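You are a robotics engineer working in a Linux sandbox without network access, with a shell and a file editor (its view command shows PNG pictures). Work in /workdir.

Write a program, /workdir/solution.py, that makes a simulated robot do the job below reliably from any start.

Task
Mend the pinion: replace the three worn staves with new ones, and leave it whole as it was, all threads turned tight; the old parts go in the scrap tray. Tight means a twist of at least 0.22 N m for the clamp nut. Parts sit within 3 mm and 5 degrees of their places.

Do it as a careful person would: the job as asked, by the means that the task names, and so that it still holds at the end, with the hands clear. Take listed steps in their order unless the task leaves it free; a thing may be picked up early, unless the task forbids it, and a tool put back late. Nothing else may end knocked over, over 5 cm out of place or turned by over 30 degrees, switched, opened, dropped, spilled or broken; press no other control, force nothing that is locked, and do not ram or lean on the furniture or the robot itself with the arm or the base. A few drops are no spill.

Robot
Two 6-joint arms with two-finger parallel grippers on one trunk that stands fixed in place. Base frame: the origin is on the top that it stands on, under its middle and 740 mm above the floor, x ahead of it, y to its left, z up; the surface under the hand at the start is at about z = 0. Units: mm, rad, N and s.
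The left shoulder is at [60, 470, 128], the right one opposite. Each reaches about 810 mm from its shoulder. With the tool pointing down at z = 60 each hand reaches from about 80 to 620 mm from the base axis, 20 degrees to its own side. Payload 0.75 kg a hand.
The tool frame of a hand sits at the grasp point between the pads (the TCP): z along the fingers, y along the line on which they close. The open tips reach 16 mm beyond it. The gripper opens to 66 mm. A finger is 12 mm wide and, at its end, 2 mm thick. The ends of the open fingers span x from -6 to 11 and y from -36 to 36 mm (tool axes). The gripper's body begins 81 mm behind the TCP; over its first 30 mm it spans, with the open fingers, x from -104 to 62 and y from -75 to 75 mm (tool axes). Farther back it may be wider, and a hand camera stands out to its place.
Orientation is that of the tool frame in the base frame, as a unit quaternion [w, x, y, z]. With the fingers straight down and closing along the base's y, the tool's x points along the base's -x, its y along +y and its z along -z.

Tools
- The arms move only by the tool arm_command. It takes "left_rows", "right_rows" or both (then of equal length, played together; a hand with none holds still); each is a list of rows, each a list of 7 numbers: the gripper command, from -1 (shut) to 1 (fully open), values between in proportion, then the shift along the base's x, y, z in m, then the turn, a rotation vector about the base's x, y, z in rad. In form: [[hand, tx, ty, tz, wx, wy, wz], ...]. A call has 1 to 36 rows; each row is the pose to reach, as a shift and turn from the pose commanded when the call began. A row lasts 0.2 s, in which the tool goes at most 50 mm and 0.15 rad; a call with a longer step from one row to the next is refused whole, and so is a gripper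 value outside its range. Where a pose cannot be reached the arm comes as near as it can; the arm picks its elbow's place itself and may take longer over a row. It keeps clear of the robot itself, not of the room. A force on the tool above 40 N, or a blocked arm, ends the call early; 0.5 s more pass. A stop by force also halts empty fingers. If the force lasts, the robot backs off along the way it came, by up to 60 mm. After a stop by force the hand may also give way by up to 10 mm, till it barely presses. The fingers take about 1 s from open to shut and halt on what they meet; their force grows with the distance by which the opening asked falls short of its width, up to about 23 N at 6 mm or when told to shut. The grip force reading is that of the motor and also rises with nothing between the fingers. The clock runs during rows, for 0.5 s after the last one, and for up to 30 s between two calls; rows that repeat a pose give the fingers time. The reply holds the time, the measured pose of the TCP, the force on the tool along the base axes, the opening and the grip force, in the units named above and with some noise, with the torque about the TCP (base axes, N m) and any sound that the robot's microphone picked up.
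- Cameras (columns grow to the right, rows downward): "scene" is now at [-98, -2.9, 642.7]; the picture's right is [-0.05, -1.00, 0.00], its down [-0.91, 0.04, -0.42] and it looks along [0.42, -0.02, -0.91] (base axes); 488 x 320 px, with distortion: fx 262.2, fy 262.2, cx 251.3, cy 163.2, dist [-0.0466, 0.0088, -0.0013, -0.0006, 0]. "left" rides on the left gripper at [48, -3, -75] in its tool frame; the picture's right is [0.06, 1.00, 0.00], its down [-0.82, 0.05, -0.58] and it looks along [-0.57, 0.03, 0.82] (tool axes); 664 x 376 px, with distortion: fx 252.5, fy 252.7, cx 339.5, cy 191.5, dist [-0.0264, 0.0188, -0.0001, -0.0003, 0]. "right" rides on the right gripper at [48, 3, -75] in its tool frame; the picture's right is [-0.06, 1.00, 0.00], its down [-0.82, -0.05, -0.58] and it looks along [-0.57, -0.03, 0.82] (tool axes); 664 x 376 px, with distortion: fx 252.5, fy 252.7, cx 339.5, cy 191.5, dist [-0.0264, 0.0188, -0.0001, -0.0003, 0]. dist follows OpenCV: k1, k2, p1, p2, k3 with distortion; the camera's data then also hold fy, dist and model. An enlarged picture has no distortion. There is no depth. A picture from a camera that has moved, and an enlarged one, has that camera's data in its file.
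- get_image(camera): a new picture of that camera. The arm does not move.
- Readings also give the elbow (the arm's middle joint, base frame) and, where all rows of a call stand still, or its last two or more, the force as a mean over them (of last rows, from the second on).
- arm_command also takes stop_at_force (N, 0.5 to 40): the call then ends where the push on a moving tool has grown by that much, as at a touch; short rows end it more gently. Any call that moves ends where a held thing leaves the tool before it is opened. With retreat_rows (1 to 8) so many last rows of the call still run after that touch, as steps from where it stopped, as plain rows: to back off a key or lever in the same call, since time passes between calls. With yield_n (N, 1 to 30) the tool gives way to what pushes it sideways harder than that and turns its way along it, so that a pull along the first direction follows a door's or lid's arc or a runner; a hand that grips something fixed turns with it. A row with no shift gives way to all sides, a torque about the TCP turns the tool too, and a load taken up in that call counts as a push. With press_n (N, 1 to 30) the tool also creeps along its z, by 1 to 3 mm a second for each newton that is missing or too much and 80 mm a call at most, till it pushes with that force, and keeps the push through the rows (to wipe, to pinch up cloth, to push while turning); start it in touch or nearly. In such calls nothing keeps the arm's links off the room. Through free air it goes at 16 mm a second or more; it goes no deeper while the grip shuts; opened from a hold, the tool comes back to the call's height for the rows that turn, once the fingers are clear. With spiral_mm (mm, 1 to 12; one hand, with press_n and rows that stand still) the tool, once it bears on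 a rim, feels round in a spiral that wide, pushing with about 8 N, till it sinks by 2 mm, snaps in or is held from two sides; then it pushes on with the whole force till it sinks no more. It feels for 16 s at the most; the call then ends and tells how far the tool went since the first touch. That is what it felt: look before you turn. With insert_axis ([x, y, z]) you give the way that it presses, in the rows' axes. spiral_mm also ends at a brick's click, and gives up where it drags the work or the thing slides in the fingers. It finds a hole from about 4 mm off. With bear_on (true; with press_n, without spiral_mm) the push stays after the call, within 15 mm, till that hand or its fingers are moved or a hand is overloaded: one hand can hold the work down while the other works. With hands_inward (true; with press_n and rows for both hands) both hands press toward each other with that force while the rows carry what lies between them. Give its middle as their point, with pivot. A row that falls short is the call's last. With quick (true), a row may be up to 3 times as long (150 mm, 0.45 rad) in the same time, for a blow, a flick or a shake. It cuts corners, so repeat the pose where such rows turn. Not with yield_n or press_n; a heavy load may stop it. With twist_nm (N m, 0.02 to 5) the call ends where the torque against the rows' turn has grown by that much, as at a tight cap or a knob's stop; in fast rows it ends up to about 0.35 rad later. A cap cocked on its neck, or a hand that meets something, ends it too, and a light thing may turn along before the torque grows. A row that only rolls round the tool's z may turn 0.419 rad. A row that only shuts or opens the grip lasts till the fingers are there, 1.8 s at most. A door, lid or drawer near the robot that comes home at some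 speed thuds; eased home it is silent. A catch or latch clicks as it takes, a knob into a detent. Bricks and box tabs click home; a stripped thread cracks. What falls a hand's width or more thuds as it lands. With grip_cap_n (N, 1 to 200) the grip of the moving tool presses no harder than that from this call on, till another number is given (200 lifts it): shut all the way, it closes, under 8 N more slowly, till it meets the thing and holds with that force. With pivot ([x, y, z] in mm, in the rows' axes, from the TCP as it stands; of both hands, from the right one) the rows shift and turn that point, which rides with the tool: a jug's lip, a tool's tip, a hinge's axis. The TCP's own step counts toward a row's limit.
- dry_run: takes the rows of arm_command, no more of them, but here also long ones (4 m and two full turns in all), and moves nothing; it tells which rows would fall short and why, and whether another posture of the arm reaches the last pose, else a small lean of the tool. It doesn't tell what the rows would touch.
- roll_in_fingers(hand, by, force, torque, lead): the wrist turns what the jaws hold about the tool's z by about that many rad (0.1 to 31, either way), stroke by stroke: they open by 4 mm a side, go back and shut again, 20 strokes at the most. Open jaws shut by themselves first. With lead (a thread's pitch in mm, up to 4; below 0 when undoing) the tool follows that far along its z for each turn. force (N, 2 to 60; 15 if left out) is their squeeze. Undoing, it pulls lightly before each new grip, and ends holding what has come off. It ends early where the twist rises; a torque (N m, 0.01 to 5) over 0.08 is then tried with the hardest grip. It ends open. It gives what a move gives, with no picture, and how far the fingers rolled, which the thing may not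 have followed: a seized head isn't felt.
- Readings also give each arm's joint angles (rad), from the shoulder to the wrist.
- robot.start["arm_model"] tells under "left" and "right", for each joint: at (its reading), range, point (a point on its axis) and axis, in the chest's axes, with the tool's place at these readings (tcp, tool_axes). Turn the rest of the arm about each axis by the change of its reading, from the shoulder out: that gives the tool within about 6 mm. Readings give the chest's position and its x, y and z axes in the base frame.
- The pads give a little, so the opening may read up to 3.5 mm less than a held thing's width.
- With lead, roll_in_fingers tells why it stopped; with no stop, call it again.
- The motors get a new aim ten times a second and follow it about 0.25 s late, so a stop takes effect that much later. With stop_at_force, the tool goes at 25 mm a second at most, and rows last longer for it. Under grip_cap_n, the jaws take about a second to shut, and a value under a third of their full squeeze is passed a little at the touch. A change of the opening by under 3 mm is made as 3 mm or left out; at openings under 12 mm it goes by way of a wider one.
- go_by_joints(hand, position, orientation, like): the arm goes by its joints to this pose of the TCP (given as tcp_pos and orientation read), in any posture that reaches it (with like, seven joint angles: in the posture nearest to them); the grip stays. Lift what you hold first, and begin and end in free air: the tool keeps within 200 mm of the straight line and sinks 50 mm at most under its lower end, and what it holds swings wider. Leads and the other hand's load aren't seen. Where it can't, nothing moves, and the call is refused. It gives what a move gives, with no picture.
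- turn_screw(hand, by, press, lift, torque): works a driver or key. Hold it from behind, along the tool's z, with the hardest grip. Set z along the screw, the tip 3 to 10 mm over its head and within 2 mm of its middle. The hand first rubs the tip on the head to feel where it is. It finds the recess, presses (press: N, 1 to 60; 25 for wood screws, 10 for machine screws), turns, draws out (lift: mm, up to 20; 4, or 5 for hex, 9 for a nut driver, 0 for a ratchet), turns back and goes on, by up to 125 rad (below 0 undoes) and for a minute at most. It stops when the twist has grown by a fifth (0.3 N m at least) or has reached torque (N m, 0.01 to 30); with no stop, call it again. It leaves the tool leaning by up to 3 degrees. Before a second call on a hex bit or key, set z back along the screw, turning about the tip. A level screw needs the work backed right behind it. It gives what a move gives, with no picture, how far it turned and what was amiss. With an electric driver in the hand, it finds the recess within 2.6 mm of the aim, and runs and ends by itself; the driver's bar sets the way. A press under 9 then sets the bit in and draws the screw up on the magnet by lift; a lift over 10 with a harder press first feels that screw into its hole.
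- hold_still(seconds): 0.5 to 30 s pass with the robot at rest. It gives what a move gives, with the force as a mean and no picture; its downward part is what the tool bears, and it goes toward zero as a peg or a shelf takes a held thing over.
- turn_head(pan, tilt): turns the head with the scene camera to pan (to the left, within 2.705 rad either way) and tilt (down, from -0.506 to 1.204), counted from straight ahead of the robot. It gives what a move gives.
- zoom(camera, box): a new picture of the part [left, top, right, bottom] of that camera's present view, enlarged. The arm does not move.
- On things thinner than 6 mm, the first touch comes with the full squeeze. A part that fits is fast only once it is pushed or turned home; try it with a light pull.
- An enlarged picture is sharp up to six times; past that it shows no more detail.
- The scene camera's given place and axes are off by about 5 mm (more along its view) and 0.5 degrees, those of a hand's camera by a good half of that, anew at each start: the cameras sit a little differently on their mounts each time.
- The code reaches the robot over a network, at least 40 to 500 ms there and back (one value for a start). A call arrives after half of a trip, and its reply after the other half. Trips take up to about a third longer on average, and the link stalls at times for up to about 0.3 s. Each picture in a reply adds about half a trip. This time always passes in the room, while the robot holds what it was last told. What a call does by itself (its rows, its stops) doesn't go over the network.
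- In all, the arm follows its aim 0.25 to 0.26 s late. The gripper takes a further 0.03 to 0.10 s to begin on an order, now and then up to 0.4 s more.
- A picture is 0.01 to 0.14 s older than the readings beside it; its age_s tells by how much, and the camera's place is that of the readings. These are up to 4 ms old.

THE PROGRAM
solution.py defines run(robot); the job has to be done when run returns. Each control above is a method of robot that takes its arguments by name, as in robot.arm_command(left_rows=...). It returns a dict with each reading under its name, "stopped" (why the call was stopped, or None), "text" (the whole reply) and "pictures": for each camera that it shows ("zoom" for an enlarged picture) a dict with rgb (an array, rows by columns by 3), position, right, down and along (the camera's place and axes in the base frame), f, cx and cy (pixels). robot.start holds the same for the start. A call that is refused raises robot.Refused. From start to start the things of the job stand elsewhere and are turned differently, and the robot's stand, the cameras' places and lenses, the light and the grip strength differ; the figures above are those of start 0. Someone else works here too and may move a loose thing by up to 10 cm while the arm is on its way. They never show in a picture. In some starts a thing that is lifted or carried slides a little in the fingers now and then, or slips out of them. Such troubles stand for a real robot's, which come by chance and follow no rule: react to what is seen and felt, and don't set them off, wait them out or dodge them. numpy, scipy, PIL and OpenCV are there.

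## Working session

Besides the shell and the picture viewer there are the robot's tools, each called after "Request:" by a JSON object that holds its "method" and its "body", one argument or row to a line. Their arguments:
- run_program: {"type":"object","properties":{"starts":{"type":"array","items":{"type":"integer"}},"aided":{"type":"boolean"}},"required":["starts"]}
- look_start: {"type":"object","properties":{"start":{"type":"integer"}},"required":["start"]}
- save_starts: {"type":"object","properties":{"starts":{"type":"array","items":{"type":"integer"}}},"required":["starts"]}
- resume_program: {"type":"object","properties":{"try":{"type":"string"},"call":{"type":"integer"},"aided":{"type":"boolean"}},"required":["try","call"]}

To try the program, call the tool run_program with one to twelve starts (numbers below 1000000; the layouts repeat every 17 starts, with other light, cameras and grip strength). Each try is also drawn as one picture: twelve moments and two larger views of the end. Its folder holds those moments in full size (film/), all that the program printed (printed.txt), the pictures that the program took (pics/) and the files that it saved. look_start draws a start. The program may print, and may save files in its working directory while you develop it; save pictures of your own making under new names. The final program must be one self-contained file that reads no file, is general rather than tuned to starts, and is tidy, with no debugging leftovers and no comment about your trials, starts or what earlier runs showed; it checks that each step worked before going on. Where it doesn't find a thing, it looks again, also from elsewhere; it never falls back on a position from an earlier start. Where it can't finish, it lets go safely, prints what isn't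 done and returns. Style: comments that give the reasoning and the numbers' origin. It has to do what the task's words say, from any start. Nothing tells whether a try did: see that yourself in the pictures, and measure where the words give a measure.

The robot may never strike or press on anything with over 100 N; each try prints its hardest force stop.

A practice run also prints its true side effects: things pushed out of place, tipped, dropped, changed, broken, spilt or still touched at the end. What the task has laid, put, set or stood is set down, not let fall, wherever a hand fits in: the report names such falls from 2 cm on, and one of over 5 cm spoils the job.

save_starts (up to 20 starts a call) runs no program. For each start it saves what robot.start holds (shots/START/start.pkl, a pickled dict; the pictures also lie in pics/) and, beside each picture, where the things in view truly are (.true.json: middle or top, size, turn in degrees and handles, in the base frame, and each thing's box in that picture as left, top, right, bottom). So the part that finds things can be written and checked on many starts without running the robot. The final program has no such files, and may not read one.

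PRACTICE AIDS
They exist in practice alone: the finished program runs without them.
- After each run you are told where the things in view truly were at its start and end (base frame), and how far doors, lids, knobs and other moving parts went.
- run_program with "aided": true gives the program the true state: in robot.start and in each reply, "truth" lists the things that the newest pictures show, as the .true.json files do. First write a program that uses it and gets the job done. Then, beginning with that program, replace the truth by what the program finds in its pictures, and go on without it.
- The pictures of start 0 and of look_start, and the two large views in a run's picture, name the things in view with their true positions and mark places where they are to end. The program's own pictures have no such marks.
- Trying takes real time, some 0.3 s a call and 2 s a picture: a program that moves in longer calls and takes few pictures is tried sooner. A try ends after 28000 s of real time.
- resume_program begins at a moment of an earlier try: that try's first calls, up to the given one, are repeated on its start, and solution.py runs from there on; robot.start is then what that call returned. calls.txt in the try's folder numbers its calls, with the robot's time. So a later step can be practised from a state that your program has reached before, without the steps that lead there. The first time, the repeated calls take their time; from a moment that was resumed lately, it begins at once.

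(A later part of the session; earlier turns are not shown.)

```bash
cd /workdir && ls && wc -l dev/src/*.py && cat dev/build.py && cat dev/tr.sh
```

```text
dev
mont.py
pics
runs
shots
solution.py
start0
    97 dev/src/00_head.py
   353 dev/src/10_view.py
   135 dev/src/20_parts.py
    62 dev/src/25_room.py
   421 dev/src/30_arm.py
   233 dev/src/40_bench.py
   302 dev/src/50_clamp.py
   423 dev/src/60_staves.py
    66 dev/src/70_job.py
  2092 total
"""build.py [experiment.py [state.pkl]] -> solution.py"""
import sys, glob, base64, zlib
src = ''.join(open(f).read() for f in sorted(glob.glob('/workdir/dev/src/*.py')))
open('/workdir/dev/sol.py', 'w').write(src)
if len(sys.argv) > 1:
    src += open('/workdir/dev/debug.py').read()
    if len(sys.argv) > 2:
        src += f'\nSTATE = {base64.b64encode(zlib.compress(open(sys.argv[2], "rb").read()))!r}\nCLOCK[0] = {int(sys.argv[2][:-4].split("_")[-1])}\n'
    else: src += '\nSTATE = None\n'
    src += open(sys.argv[1]).read()
    src += '''
_run = run
def run(robot):
    try: main(Spy(robot))
    except Exception: say(traceback.format_exc()); print(traceback.format_exc()[-200:])
    finally: dump()
'''
compile(src, 'solution.py', 'exec')
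open('/workdir/solution.py', 'w').write(src)
#!/bin/bash
# tr.sh run-number : troubles per start
for d in /workdir/runs/$1_*; do echo "--- $(basename $d)"; grep '!!\|== \|LOOSE\|STOPPED\|Error\|LOOKM' $d/say.txt | sed 's/ real [0-9]*//; s/ [a-z_]*<[a-z_]*$//' | grep -v 'it lost its hold' | awk '/== /{s=s" "$4;next}{if(s)print " =="s; s=""; print substr($0,1,150)}END{print " =="s}'; done
```

```bash
cd /workdir && cat dev/y1.py && python3 dev/build.py dev/y1.py && wc solution.py
```

```text
def main(robot):
    _run(robot)
  2217  14905 115616 solution.py
```

Request:
{"method": "run_program", "body": {
  "starts": [38,39,40,41,42,44,45,46,47,48,49,50]
}}

```text
start 38: the program ran to its end; ended at 1204 s after 505 calls; force stops 0; side effects: none; picture: runs/042_start38/film.png
truly, at the start (base frame, mm): pale stave middle [245.0, -10.0, 76.0], turned -90.0 degrees; pale stave middle [375.0, 271.0, 54.0], turned -59.0 degrees; pale stave middle [280.0, 75.0, 76.0], turned -90.0 degrees; pale stave middle [407.0, 220.0, 54.0], turned -59.0 degrees; pale stave middle [210.0, 75.0, 76.0], turned -90.0 degrees; pale stave middle [438.0, 168.0, 54.0], turned -59.0 degrees; pale stave middle [210.0, 5.0, 76.0], turned -90.0 degrees; top disc middle [245.0, 40.0, 133.0], turned -90.0 degrees; clamp nut middle [245.0, 40.0, 165.0], turned -90.0 degrees; worn stave middle [280.0, 5.0, 76.0], turned -90.0 degrees; worn stave middle [245.0, 90.0, 76.0], turned -90.0 degrees; worn stave middle [195.0, 40.0, 76.0], turned -90.0 degrees; scrap top [289.0, -172.0, 4.0], turned -59.0 degrees; scrap tray middle [289.0, -172.0, 18.0], turned -59.0 degrees; stave rack middle [407.0, 220.0, 8.0], turned -59.0 degrees; lantern leaflet middle [536.0, -228.0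, 133.0], turned -100.0 degrees
truly, at the end (base frame, mm): pale stave middle [245.0, -10.0, 76.0], turned -90.0 degrees; pale stave middle [245.0, 90.0, 76.0], turned -150.0 degrees; pale stave middle [295.0, 40.0, 76.0], turned -90.0 degrees; pale stave middle [280.0, 75.0, 76.0], turned -90.0 degrees; pale stave middle [195.0, 40.0, 76.0], turned -52.0 degrees; pale stave middle [210.0, 75.0, 76.0], turned -90.0 degrees; pale stave middle [280.0, 4.0, 76.0], turned 89.0 degrees; pale stave middle [210.0, 5.0, 76.0], turned -90.0 degrees; top disc middle [245.0, 40.0, 133.0], turned -91.0 degrees; clamp nut middle [245.0, 40.0, 165.0], turned -6.0 degrees; worn stave middle [290.0, -170.0, 14.0], turned 31.0 degrees; worn stave middle [315.0, -151.0, 14.0], turned -150.0 degrees; worn stave middle [262.0, -183.0, 14.0], turned -150.0 degrees; scrap top [289.0, -172.0, 4.0], turned -59.0 degrees; stave rack middle [406.0, 221.0, 8.0], turned -59.0 degrees; lantern leaflet middle [536.0, -228.0, 133.0], turned -100.0 degrees
The pinion is mended.

start 39: the program ran to its end; ended at 1257 s after 586 calls; force stops 0; side effects: none; picture: runs/042_start39/film.png
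truly, at the start (base frame, mm): pale stave middle [245.0, -60.0, 76.0], turned -90.0 degrees; pale stave middle [196.0, 330.0, 54.0], turned -112.0 degrees; pale stave middle [280.0, 25.0, 76.0], turned -90.0 degrees; pale stave middle [174.0, 275.0, 54.0], turned -112.0 degrees; pale stave middle [210.0, 25.0, 76.0], turned -90.0 degrees; pale stave middle [152.0, 219.0, 54.0], turned -112.0 degrees; pale stave middle [210.0, -45.0, 76.0], turned -90.0 degrees; top disc middle [245.0, -10.0, 133.0], turned -90.0 degrees; clamp nut middle [245.0, -10.0, 165.0], turned -90.0 degrees; worn stave middle [280.0, -45.0, 76.0], turned -90.0 degrees; worn stave middle [245.0, 40.0, 76.0], turned -90.0 degrees; worn stave middle [195.0, -10.0, 76.0], turned -90.0 degrees; scrap top [300.0, -205.0, 4.0], turned -105.0 degrees; scrap tray middle [300.0, -205.0, 18.0], turned -105.0 degrees; stave rack middle [174.0, 275.0, 8.0], turned -112.0 degrees; lantern leaflet middle [544.0, -191.0, 133.0], turned -91.0 degrees
truly, at the end (base frame, mm): pale stave middle [245.0, -60.0, 76.0], turned -90.0 degrees; pale stave middle [280.0, -45.0, 76.0], turned 54.0 degrees; pale stave middle [295.0, -10.0, 76.0], turned -90.0 degrees; pale stave middle [280.0, 25.0, 76.0], turned -90.0 degrees; pale stave middle [195.0, -10.0, 76.0], turned -92.0 degrees; pale stave middle [210.0, 25.0, 76.0], turned -90.0 degrees; pale stave middle [245.0, 40.0, 76.0], turned -170.0 degrees; pale stave middle [210.0, -45.0, 76.0], turned -90.0 degrees; top disc middle [246.0, -10.0, 133.0], turned -90.0 degrees; clamp nut middle [245.0, -10.0, 165.0], turned -124.0 degrees; worn stave middle [302.0, -202.0, 14.0], turned 165.0 degrees; worn stave middle [331.0, -217.0, 14.0], turned -16.0 degrees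; worn stave middle [272.0, -196.0, 14.0], turned -16.0 degrees; scrap top [301.0, -202.0, 4.0], turned -105.0 degrees; stave rack middle [174.0, 275.0, 8.0], turned -112.0 degrees; scrap tray middle [301.0, -202.0, 18.0], turned -105.0 degrees
The pinion is mended.

start 40: the program ran to its end; ended at 1156 s after 540 calls; force stops 0; side effects: none; picture: runs/042_start40/film.png
truly, at the start (base frame, mm): pale stave middle [114.0, 330.0, 54.0], turned -68.0 degrees; pale stave middle [230.0, 75.0, 76.0], turned -90.0 degrees; pale stave middle [137.0, 274.0, 54.0], turned -68.0 degrees; pale stave middle [160.0, 75.0, 76.0], turned -90.0 degrees; pale stave middle [160.0, 219.0, 54.0], turned -68.0 degrees; pale stave middle [160.0, 5.0, 76.0], turned -90.0 degrees; top disc middle [195.0, 40.0, 133.0], turned -90.0 degrees; clamp nut middle [195.0, 40.0, 165.0], turned -90.0 degrees; worn stave middle [230.0, 5.0, 76.0], turned -90.0 degrees; worn stave middle [145.0, 40.0, 76.0], turned -90.0 degrees; scrap top [213.0, -235.0, 4.0], turned -75.0 degrees; stave rack middle [137.0, 274.0, 8.0], turned -68.0 degrees; scrap tray middle [213.0, -235.0, 18.0], turned -75.0 degrees; lantern leaflet middle [453.0, -101.0, 133.0], turned -91.0 degrees
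truly, at the end (base frame, mm): pale stave middle [195.0, -10.0, 76.0], turned -90.0 degrees; pale stave middle [195.0, 90.0, 76.0], turned -131.0 degrees; pale stave middle [245.0, 40.0, 76.0], turned -90.0 degrees; pale stave middle [230.0, 75.0, 76.0], turned -90.0 degrees; pale stave middle [145.0, 40.0, 76.0], turned -41.0 degrees; pale stave middle [160.0, 75.0, 76.0], turned -90.0 degrees; pale stave middle [230.0, 4.0, 76.0], turned 93.0 degrees; pale stave middle [160.0, 5.0, 76.0], turned -90.0 degrees; top disc middle [195.0, 39.0, 133.0], turned -90.0 degrees; clamp nut middle [195.0, 40.0, 165.0], turned -10.0 degrees; worn stave middle [211.0, -228.0, 14.0], turned 105.0 degrees; worn stave middle [222.0, -275.0, 14.0], turned -75.0 degrees; worn stave middle [199.0, -187.0, 14.0], turned -75.0 degrees; scrap top [214.0, -235.0, 4.0], turned -75.0 degrees; scrap tray middle [214.0, -235.0, 18.0], turned -75.0 degrees; stave rack middle [136.0, 275.0, 8.0], turned -68.0 degrees
The pinion is mended.

start 41: the program ran to its end; ended at 1101 s after 491 calls; force stops 0; side effects: none; picture: runs/042_start41/film.png
truly, at the start (base frame, mm): pale stave middle [122.0, 299.0, 54.0], turned -55.0 degrees; pale stave middle [230.0, 75.0, 76.0], turned -90.0 degrees; pale stave middle [157.0, 250.0, 54.0], turned -55.0 degrees; pale stave middle [160.0, 75.0, 76.0], turned -90.0 degrees; pale stave middle [191.0, 201.0, 54.0], turned -55.0 degrees; pale stave middle [160.0, 5.0, 76.0], turned -90.0 degrees; top disc middle [195.0, 40.0, 133.0], turned -90.0 degrees; clamp nut middle [195.0, 40.0, 165.0], turned -90.0 degrees; worn stave middle [230.0, 5.0, 76.0], turned -90.0 degrees; worn stave middle [195.0, 90.0, 76.0], turned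 -90.0 degrees; worn stave middle [145.0, 40.0, 76.0], turned -90.0 degrees; scrap top [253.0, -251.0, 4.0], turned -74.0 degrees; stave rack middle [157.0, 250.0, 8.0], turned -55.0 degrees; scrap tray middle [253.0, -251.0, 18.0], turned -74.0 degrees; lantern leaflet middle [474.0, -215.0, 133.0], turned -94.0 degrees
truly, at the end (base frame, mm): pale stave middle [195.0, -10.0, 76.0], turned -90.0 degrees; pale stave middle [195.0, 90.0, 76.0], turned -116.0 degrees; pale stave middle [245.0, 40.0, 76.0], turned -90.0 degrees; pale stave middle [230.0, 75.0, 76.0], turned -90.0 degrees; pale stave middle [145.0, 40.0, 76.0], turned -29.0 degrees; pale stave middle [160.0, 75.0, 76.0], turned -90.0 degrees; pale stave middle [230.0, 5.0, 76.0], turned 101.0 degrees; pale stave middle [160.0, 5.0, 76.0], turned -90.0 degrees; top disc middle [195.0, 40.0, 133.0], turned -90.0 degrees; clamp nut middle [195.0, 40.0, 165.0], turned -9.0 degrees; worn stave middle [251.0, -244.0, 14.0], turned 107.0 degrees; worn stave middle [260.0, -290.0, 14.0], turned 107.0 degrees; worn stave middle [237.0, -203.0, 14.0], turned -72.0 degrees; scrap top [259.0, -248.0, 4.0], turned -74.0 degrees; scrap tray middle [259.0, -248.0, 18.0], turned -74.0 degrees; lantern leaflet middle [474.0, -215.0, 133.0], turned -94.0 degrees
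The pinion is mended.

start 42: the program ran to its end; ended at 1162 s after 509 calls; force stops 0; side effects: none; picture: runs/042_start42/film.png
truly, at the start (base frame, mm): pale stave middle [245.0, -10.0, 76.0], turned -90.0 degrees; pale stave middle [133.0, 230.0, 54.0], turned -89.0 degrees; pale stave middle [280.0, 75.0, 76.0], turned -90.0 degrees; pale stave middle [134.0, 170.0, 54.0], turned -89.0 degrees; pale stave middle [210.0, 75.0, 76.0], turned -90.0 degrees; pale stave middle [135.0, 110.0, 54.0], turned -89.0 degrees; pale stave middle [210.0, 5.0, 76.0], turned -90.0 degrees; top disc middle [245.0, 40.0, 133.0], turned -90.0 degrees; clamp nut middle [245.0, 40.0, 165.0], turned -90.0 degrees; worn stave middle [280.0, 5.0, 76.0], turned -90.0 degrees; worn stave middle [245.0, 90.0, 76.0], turned -90.0 degrees; worn stave middle [195.0, 40.0, 76.0], turned -90.0 degrees; scrap top [221.0, -259.0, 4.0], turned -113.0 degrees; stave rack middle [134.0, 170.0, 8.0], turned -89.0 degrees; lantern leaflet middle [533.0, -158.0, 133.0], turned -80.0 degrees; scrap tray middle [221.0, -259.0, 18.0], turned -113.0 degrees
truly, at the end (base frame, mm): pale stave middle [245.0, -10.0, 76.0], turned -90.0 degrees; pale stave middle [245.0, 90.0, 76.0], turned -148.0 degrees; pale stave middle [295.0, 40.0, 76.0], turned -90.0 degrees; pale stave middle [280.0, 75.0, 76.0], turned -90.0 degrees; pale stave middle [195.0, 40.0, 76.0], turned -53.0 degrees; pale stave middle [210.0, 75.0, 76.0], turned -90.0 degrees; pale stave middle [280.0, 5.0, 76.0], turned 85.0 degrees; pale stave middle [210.0, 5.0, 76.0], turned -90.0 degrees; top disc middle [245.0, 40.0, 133.0], turned -89.0 degrees; clamp nut middle [245.0, 40.0, 165.0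], turned -4.0 degrees; worn stave middle [222.0, -258.0, 14.0], turned 157.0 degrees; worn stave middle [251.0, -272.0, 14.0], turned -23.0 degrees; worn stave middle [194.0, -247.0, 14.0], turned -23.0 degrees; scrap top [222.0, -257.0, 4.0], turned -113.0 degrees; scrap tray middle [222.0, -257.0, 18.0], turned -113.0 degrees; stave rack middle [134.0, 170.0, 8.0], turned -89.0 degrees
The pinion is mended.

start 44: the program ran to its end; ended at 1228 s after 537 calls; force stops 0; side effects: none; picture: runs/042_start44/film.png
truly, at the start (base frame, mm): pale stave middle [291.0, 316.0, 54.0], turned -103.0 degrees; pale stave middle [230.0, 75.0, 76.0], turned -90.0 degrees; pale stave middle [277.0, 257.0, 54.0], turned -103.0 degrees; pale stave middle [160.0, 75.0, 76.0], turned -90.0 degrees; pale stave middle [264.0, 199.0, 54.0], turned -103.0 degrees; pale stave middle [160.0, 5.0, 76.0], turned -90.0 degrees; top disc middle [195.0, 40.0, 133.0], turned -90.0 degrees; clamp nut middle [195.0, 40.0, 165.0], turned -90.0 degrees; worn stave middle [230.0, 5.0, 76.0], turned -90.0 degrees; worn stave middle [145.0, 40.0, 76.0], turned -90.0 degrees; scrap top [197.0, -220.0, 4.0], turned -103.0 degrees; stave rack middle [277.0, 257.0, 8.0], turned -103.0 degrees; lantern leaflet middle [501.0, -204.0, 133.0], turned -92.0 degrees; scrap tray middle [197.0, -220.0, 18.0], turned -103.0 degrees
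truly, at the end (base frame, mm): pale stave middle [195.0, -10.0, 76.0], turned -90.0 degrees; pale stave middle [230.0, 4.0, 76.0], turned 28.0 degrees; pale stave middle [245.0, 40.0, 76.0], turned -90.0 degrees; pale stave middle [230.0, 75.0, 76.0], turned -90.0 degrees; pale stave middle [145.0, 40.0, 76.0], turned -102.0 degrees; pale stave middle [160.0, 75.0, 76.0], turned -90.0 degrees; pale stave middle [196.0, 89.0, 76.0], turned 163.0 degrees; pale stave middle [160.0, 5.0, 76.0], turned -90.0 degrees; top disc middle [195.0, 40.0, 133.0], turned -90.0 degrees; clamp nut middle [195.0, 40.0, 165.0], turned -9.0 degrees; worn stave middle [192.0, -215.0, 14.0], turned 77.0 degrees; worn stave middle [184.0, -261.0, 14.0], turned -103.0 degrees; worn stave middle [202.0, -170.0, 14.0], turned -103.0 degrees; scrap top [197.0, -220.0, 4.0], turned -103.0 degrees; stave rack middle [277.0, 258.0, 8.0], turned -103.0 degrees; scrap tray middle [197.0, -220.0, 18.0], turned -103.0 degrees
The pinion is mended.

start 45: the program ran to its end; ended at 1119 s after 497 calls; force stops 0; side effects: none; picture: runs/042_start45/film.png
truly, at the start (base frame, mm): pale stave middle [245.0, -60.0, 76.0], turned -90.0 degrees; pale stave middle [276.0, 354.0, 54.0], turned -103.0 degrees; pale stave middle [280.0, 25.0, 76.0], turned -90.0 degrees; pale stave middle [263.0, 296.0, 54.0], turned -103.0 degrees; pale stave middle [210.0, 25.0, 76.0], turned -90.0 degrees; pale stave middle [249.0, 238.0, 54.0], turned -103.0 degrees; pale stave middle [210.0, -45.0, 76.0], turned -90.0 degrees; top disc middle [245.0, -10.0, 133.0], turned -90.0 degrees; clamp nut middle [245.0, -10.0, 165.0], turned -90.0 degrees; worn stave middle [280.0, -45.0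, 76.0], turned -90.0 degrees; worn stave middle [245.0, 40.0, 76.0], turned -90.0 degrees; worn stave middle [195.0, -10.0, 76.0], turned -90.0 degrees; scrap top [294.0, -250.0, 4.0], turned -86.0 degrees; scrap tray middle [294.0, -250.0, 18.0], turned -86.0 degrees; stave rack middle [263.0, 296.0, 8.0], turned -103.0 degrees; lantern leaflet middle [493.0, -291.0, 133.0], turned -90.0 degrees
truly, at the end (base frame, mm): pale stave middle [245.0, -60.0, 76.0], turned -90.0 degrees; pale stave middle [280.0, -45.0, 76.0], turned 53.0 degrees; pale stave middle [295.0, -10.0, 76.0], turned -90.0 degrees; pale stave middle [280.0, 26.0, 76.0], turned -90.0 degrees; pale stave middle [195.0, -10.0, 76.0], turned -104.0 degrees; pale stave middle [210.0, 25.0, 76.0], turned -90.0 degrees; pale stave middle [245.0, 41.0, 76.0], turned 169.0 degrees; pale stave middle [210.0, -45.0, 76.0], turned -90.0 degrees; top disc middle [245.0, -10.0, 133.0], turned -90.0 degrees; clamp nut middle [245.0, -10.0, 165.0], turned -126.0 degrees; worn stave middle [297.0, -251.0, 14.0], turned 95.0 degrees; worn stave middle [296.0, -294.0, 14.0], turned -86.0 degrees; worn stave middle [292.0, -203.0, 14.0], turned -86.0 degrees; scrap top [298.0, -249.0, 4.0], turned -85.0 degrees; lantern leaflet middle [493.0, -291.0, 133.0], turned -90.0 degrees; stave rack middle [261.0, 297.0, 8.0], turned -104.0 degrees
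The pinion is mended.

start 46: the program ran to its end; ended at 1164 s after 544 calls; force stops 0; side effects: none; picture: runs/042_start46/film.png
truly, at the start (base frame, mm): pale stave middle [295.0, -10.0, 76.0], turned -90.0 degrees; pale stave middle [224.0, 347.0, 54.0], turned -81.0 degrees; pale stave middle [345.0, 40.0, 76.0], turned -90.0 degrees; pale stave middle [330.0, 75.0, 76.0], turned -90.0 degrees; pale stave middle [233.0, 288.0, 54.0], turned -81.0 degrees; pale stave middle [260.0, 75.0, 76.0], turned -90.0 degrees; pale stave middle [242.0, 229.0, 54.0], turned -81.0 degrees; pale stave middle [260.0, 5.0, 76.0], turned -90.0 degrees; top disc middle [295.0, 40.0, 133.0], turned -90.0 degrees; clamp nut middle [295.0, 40.0, 165.0], turned -90.0 degrees; worn stave middle [330.0, 5.0, 76.0], turned -90.0 degrees; worn stave middle [295.0, 90.0, 76.0], turned -90.0 degrees; worn stave middle [245.0, 40.0, 76.0], turned -90.0 degrees; scrap top [275.0, -242.0, 4.0], turned -61.0 degrees; stave rack middle [233.0, 288.0, 8.0], turned -81.0 degrees; scrap tray middle [275.0, -242.0, 18.0], turned -61.0 degrees
truly, at the end (base frame, mm): pale stave middle [295.0, -10.0, 76.0], turned -90.0 degrees; pale stave middle [295.0, 90.0, 76.0], turned -173.0 degrees; pale stave middle [345.0, 40.0, 76.0], turned -90.0 degrees; pale stave middle [330.0, 75.0, 76.0], turned -90.0 degrees; pale stave middle [245.0, 39.0, 76.0], turned -75.0 degrees; pale stave middle [260.0, 75.0, 76.0], turned -90.0 degrees; pale stave middle [330.0, 5.0, 76.0], turned 62.0 degrees; pale stave middle [260.0, 5.0, 76.0], turned -90.0 degrees; top disc middle [295.0, 40.0, 133.0], turned -90.0 degrees; clamp nut middle [295.0, 40.0, 165.0], turned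 -6.0 degrees; worn stave middle [273.0, -231.0, 14.0], turned 29.0 degrees; worn stave middle [302.0, -222.0, 14.0], turned -151.0 degrees; worn stave middle [248.0, -249.0, 14.0], turned -150.0 degrees; scrap top [275.0, -242.0, 4.0], turned -61.0 degrees; stave rack middle [233.0, 288.0, 8.0], turned -81.0 degrees; scrap tray middle [275.0, -242.0, 18.0], turned -61.0 degrees
The pinion is mended.

start 47: the program ran to its end; ended at 1196 s after 513 calls; force stops 0; side effects: none; picture: runs/042_start47/film.png
truly, at the start (base frame, mm): pale stave middle [384.0, 325.0, 54.0], turned -118.0 degrees; pale stave middle [355.0, 272.0, 54.0], turned -118.0 degrees; pale stave middle [160.0, 75.0, 76.0], turned -90.0 degrees; pale stave middle [326.0, 219.0, 54.0], turned -118.0 degrees; pale stave middle [160.0, 5.0, 76.0], turned -90.0 degrees; top disc middle [195.0, 40.0, 133.0], turned -90.0 degrees; clamp nut middle [195.0, 40.0, 165.0], turned -90.0 degrees; worn stave middle [145.0, 40.0, 76.0], turned -90.0 degrees; scrap top [265.0, -191.0, 4.0], turned -59.0 degrees; stave rack middle [355.0, 272.0, 8.0], turned -118.0 degrees; scrap tray middle [265.0, -191.0, 18.0], turned -59.0 degrees; lantern leaflet middle [482.0, -146.0, 133.0], turned -91.0 degrees
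truly, at the end (base frame, mm): pale stave middle [195.0, -10.0, 76.0], turned -90.0 degrees; pale stave middle [230.0, 5.0, 76.0], turned 0.0 degrees; pale stave middle [245.0, 40.0, 76.0], turned -90.0 degrees; pale stave middle [230.0, 75.0, 76.0], turned -90.0 degrees; pale stave middle [145.0, 40.0, 76.0], turned -121.0 degrees; pale stave middle [160.0, 75.0, 76.0], turned -90.0 degrees; pale stave middle [195.0, 90.0, 76.0], turned 159.0 degrees; pale stave middle [160.0, 5.0, 76.0], turned -90.0 degrees; top disc middle [195.0, 40.0, 133.0], turned -90.0 degrees; clamp nut middle [195.0, 40.0, 165.0], turned -9.0 degrees; worn stave middle [263.0, -183.0, 14.0], turned 31.0 degrees; worn stave middle [289.0, -167.0, 14.0], turned -149.0 degrees; worn stave middle [238.0, -196.0, 14.0], turned -148.0 degrees; scrap top [265.0, -191.0, 4.0], turned -59.0 degrees; stave rack middle [355.0, 273.0, 8.0], turned -119.0 degrees; scrap tray middle [265.0, -191.0, 18.0], turned -59.0 degrees
The pinion is mended.

start 48: the program ran to its end; ended at 1254 s after 515 calls; force stops 0; side effects: none; picture: runs/042_start48/film.png
truly, at the start (base frame, mm): pale stave middle [295.0, -10.0, 76.0], turned -90.0 degrees; pale stave middle [217.0, 276.0, 54.0], turned -98.0 degrees; pale stave middle [330.0, 75.0, 76.0], turned -90.0 degrees; pale stave middle [209.0, 216.0, 54.0], turned -98.0 degrees; pale stave middle [260.0, 75.0, 76.0], turned -90.0 degrees; pale stave middle [200.0, 157.0, 54.0], turned -98.0 degrees; pale stave middle [260.0, 5.0, 76.0], turned -90.0 degrees; top disc middle [295.0, 40.0, 133.0], turned -90.0 degrees; clamp nut middle [295.0, 40.0, 165.0], turned -90.0 degrees; worn stave middle [330.0, 5.0, 76.0],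 turned -90.0 degrees; worn stave middle [295.0, 90.0, 76.0], turned -90.0 degrees; worn stave middle [245.0, 40.0, 76.0], turned -90.0 degrees; scrap top [266.0, -213.0, 4.0], turned -80.0 degrees; stave rack middle [209.0, 216.0, 8.0], turned -98.0 degrees; scrap tray middle [266.0, -213.0, 18.0], turned -80.0 degrees; lantern leaflet middle [572.0, -195.0, 133.0], turned -100.0 degrees
truly, at the end (base frame, mm): pale stave middle [295.0, -10.0, 76.0], turned -90.0 degrees; pale stave middle [330.0, 4.0, 76.0], turned 60.0 degrees; pale stave middle [345.0, 40.0, 76.0], turned -90.0 degrees; pale stave middle [330.0, 75.0, 76.0], turned -90.0 degrees; pale stave middle [245.0, 40.0, 76.0], turned -76.0 degrees; pale stave middle [260.0, 75.0, 76.0], turned -90.0 degrees; pale stave middle [295.0, 90.0, 76.0], turned -164.0 degrees; pale stave middle [260.0, 5.0, 76.0], turned -90.0 degrees; top disc middle [295.0, 40.0, 133.0], turned -90.0 degrees; clamp nut middle [295.0, 40.0, 165.0], turned -4.0 degrees; worn stave middle [263.0, -209.0, 14.0], turned 100.0 degrees; worn stave middle [270.0, -254.0, 14.0], turned -81.0 degrees; worn stave middle [253.0, -165.0, 14.0], turned -81.0 degrees; scrap top [266.0, -213.0, 4.0], turned -80.0 degrees; scrap tray middle [266.0, -213.0, 18.0], turned -80.0 degrees; stave rack middle [208.0, 217.0, 8.0], turned -98.0 degrees
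The pinion is mended.

start 49: the program ran to its end; ended at 1235 s after 548 calls; force stops 0; side effects: none; picture: runs/042_start49/film.png
truly, at the start (base frame, mm): pale stave middle [79.0, 238.0, 54.0], turned -85.0 degrees; pale stave middle [230.0, 75.0, 76.0], turned -90.0 degrees; pale stave middle [85.0, 178.0, 54.0], turned -85.0 degrees; pale stave middle [160.0, 75.0, 76.0], turned -90.0 degrees; pale stave middle [90.0, 118.0, 54.0], turned -85.0 degrees; pale stave middle [160.0, 5.0, 76.0], turned -90.0 degrees; top disc middle [195.0, 40.0, 133.0], turned -90.0 degrees; clamp nut middle [195.0, 40.0, 165.0], turned -90.0 degrees; worn stave middle [230.0, 5.0, 76.0], turned -90.0 degrees; worn stave middle [145.0, 40.0, 76.0], turned -90.0 degrees; scrap top [184.0, -151.0, 4.0], turned -61.0 degrees; lantern leaflet middle [443.0, -132.0, 133.0], turned -85.0 degrees; scrap tray middle [184.0, -151.0, 18.0], turned -61.0 degrees; stave rack middle [85.0, 178.0, 8.0], turned -85.0 degrees
truly, at the end (base frame, mm): pale stave middle [195.0, -10.0, 76.0], turned -90.0 degrees; pale stave middle [195.0, 90.0, 76.0], turned -132.0 degrees; pale stave middle [245.0, 40.0, 76.0], turned -90.0 degrees; pale stave middle [230.0, 75.0, 76.0], turned -90.0 degrees; pale stave middle [146.0, 39.0, 76.0], turned -44.0 degrees; pale stave middle [160.0, 75.0, 76.0], turned -90.0 degrees; pale stave middle [230.0, 5.0, 76.0], turned 93.0 degrees; pale stave middle [160.0, 5.0, 76.0], turned -90.0 degrees; top disc middle [195.0, 40.0, 133.0], turned -90.0 degrees; clamp nut middle [195.0, 40.0, 165.0], turned -8.0 degrees; worn stave middle [182.0, -149.0, 14.0], turned 118.0 degrees; worn stave middle [201.0, -190.0, 14.0],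 turned 118.0 degrees; worn stave middle [156.0, -110.0, 14.0], turned -61.0 degrees; scrap top [185.0, -151.0, 4.0], turned -61.0 degrees; lantern leaflet middle [443.0, -132.0, 133.0], turned -85.0 degrees; scrap tray middle [185.0, -151.0, 18.0], turned -61.0 degrees
The pinion is mended.

start 50: the program ran to its end; ended at 1379 s after 551 calls; force stops 0; side effects: none; picture: runs/042_start50/film.png
truly, at the start (base frame, mm): pale stave middle [295.0, -110.0, 76.0], turned -90.0 degrees; pale stave middle [181.0, 290.0, 54.0], turned -80.0 degrees; pale stave middle [330.0, -25.0, 76.0], turned -90.0 degrees; pale stave middle [191.0, 230.0, 54.0], turned -80.0 degrees; pale stave middle [260.0, -25.0, 76.0], turned -90.0 degrees; pale stave middle [202.0, 171.0, 54.0], turned -80.0 degrees; pale stave middle [260.0, -95.0, 76.0], turned -90.0 degrees; top disc middle [295.0, -60.0, 133.0], turned -90.0 degrees; clamp nut middle [295.0, -60.0, 165.0], turned -90.0 degrees; worn stave middle [330.0, -95.0, 76.0], turned -90.0 degrees; worn stave middle [295.0, -10.0, 76.0], turned -90.0 degrees; worn stave middle [245.0, -60.0, 76.0], turned -90.0 degrees; scrap top [227.0, -260.0, 4.0], turned -126.0 degrees; scrap tray middle [227.0, -260.0, 18.0], turned -126.0 degrees; stave rack middle [191.0, 230.0, 8.0], turned -80.0 degrees; lantern leaflet middle [545.0, -263.0, 133.0], turned -86.0 degrees
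truly, at the end (base frame, mm): pale stave middle [295.0, -110.0, 76.0], turned -90.0 degrees; pale stave middle [295.0, -10.0, 76.0], turned -157.0 degrees; pale stave middle [330.0, -25.0, 76.0], turned -90.0 degrees; pale stave middle [245.0, -60.0, 76.0], turned -60.0 degrees; pale stave middle [260.0, -25.0, 76.0], turned -90.0 degrees; pale stave middle [330.0, -96.0, 76.0], turned 81.0 degrees; pale stave middle [260.0, -95.0, 76.0], turned -90.0 degrees; top disc middle [295.0, -60.0, 133.0], turned -91.0 degrees; clamp nut middle [295.0, -60.0, 165.0], turned 43.0 degrees; worn stave middle [225.0, -258.0, 14.0], turned 144.0 degrees; worn stave middle [251.0, -273.0, 14.0], turned 144.0 degrees; worn stave middle [201.0, -239.0, 14.0], turned -36.0 degrees; scrap top [228.0, -258.0, 4.0], turned -126.0 degrees; scrap tray middle [228.0, -258.0, 18.0], turned -126.0 degrees; stave rack middle [191.0, 231.0, 8.0], turned -80.0 degrees; lantern leaflet middle [545.0, -263.0, 133.0], turned -86.0 degrees
The pinion is mended.
```

```bash
cd /workdir && dev/tr.sh 042; grep -h -i 'twist\|tight' runs/042_start38/say.txt | tail -8
```

```text
--- 042_start38
 == survey nut_off disc_off find_worn scrap scrap scrap renew renew renew disc_on nut_on tighten let_go
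--- 042_start39
 == survey nut_off disc_off find_worn scrap scrap scrap renew renew
[250 629s] !! Mishap the stave does not go into its hole in the opened pinion
 == renew disc_on
[297 736s] STOPPED arm_command stopped in row 4 (right hand): the held thing left the tool; the commanded pose is now the measured one
[297 736s] !! Mishap the right arm was stopped: stopped in row 4 (right hand): the held thing left the tool; the commanded pose is now the measured on
[308 758s] !! Mishap the fingers shut to 0 mm, not to 41
[324 802s] STOPPED arm_command stopped in row 8 (right hand): the held thing left the tool; the commanded pose is now the measured one
[324 802s] !! Mishap the right arm was stopped: stopped in row 8 (right hand): the held thing left the tool; the commanded pose is now the measured on
 == nut_on tighten let_go
--- 042_start40
 == survey nut_off disc_off find_worn scrap scrap scrap renew renew renew disc_on nut_on tighten let_go
--- 042_start41
 == survey nut_off disc_off find_worn scrap scrap scrap renew renew renew disc_on nut_on tighten let_go
--- 042_start42
 == survey nut_off disc_off find_worn scrap scrap scrap renew renew renew disc_on nut_on tighten let_go
--- 042_start44
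 == survey nut_off disc_off find_worn scrap scrap scrap renew renew renew disc_on nut_on tighten let_go
--- 042_start45
 == survey nut_off disc_off find_worn scrap scrap scrap renew renew renew disc_on nut_on tighten let_go
--- 042_start46
 == survey nut_off disc_off find_worn scrap scrap scrap renew renew renew disc_on nut_on
[327 821s] !! Mishap the thread did not take
 == tighten let_go
--- 042_start47
 == survey nut_off disc_off find_worn scrap scrap scrap renew renew renew disc_on nut_on tighten let_go
--- 042_start48
 == survey nut_off disc_off find_worn scrap scrap scrap renew renew renew disc_on nut_on tighten let_go
--- 042_start49
 == survey nut_off disc_off find_worn scrap scrap scrap renew renew renew disc_on nut_on tighten let_go
--- 042_start50
 == survey nut_off disc_off find_worn scrap scrap scrap renew renew renew disc_on nut_on
[365 992s] !! Mishap the nut had to be set down for a better grip
 == tighten let_go
[495 1186s]   l.creep -0.08 (1) tighten pos [247.4  44.9 177.9] lag [ 2.3 -1.8  1.5] w 34.20 tz 0.12 0.12
[496 1187s]   l.creep -0.08 (1) tighten pos [247.2  45.3 178. ] lag [ 2.1 -1.3  1.6] w 34.10 tz 0.09 0.09
[497 1188s]   l.creep -0.08 (1) tighten pos [247.1  45.2 178.1] lag [ 2.  -1.4  1.7] w 34.10 tz 0.11 0.11
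[498 1189s]   l.creep -0.08 (1) tighten pos [247.1  44.7 178.1] lag [ 2.1 -1.9  1.7] w 34.20 tz 0.18 0.18
[499 1190s]   l.creep -0.08 (1) tighten pos [247.2  43.3 178.4] lag [ 2.1 -3.3  2. ] w 34.30 tz 0.21 0.21
[500 1191s]   l.creep -0.08 (1) tighten pos [247.1  43.1 178.4] lag [ 2.1 -3.5  2. ] w 34.40 tz 0.56 0.56
[501 1193s]   l.roll 0.40 (1) tighten pos [246.4  44.9 178.3] lag [ 1.4 -1.7  1.9] w 34.00 tz -0.07 
[502 1195s]   l.fingers 66.00 (1) tighten pos [246.5  44.5 178.2] lag [ 1.5 -2.2  1.8] w 66.00 tz 0.00 
```

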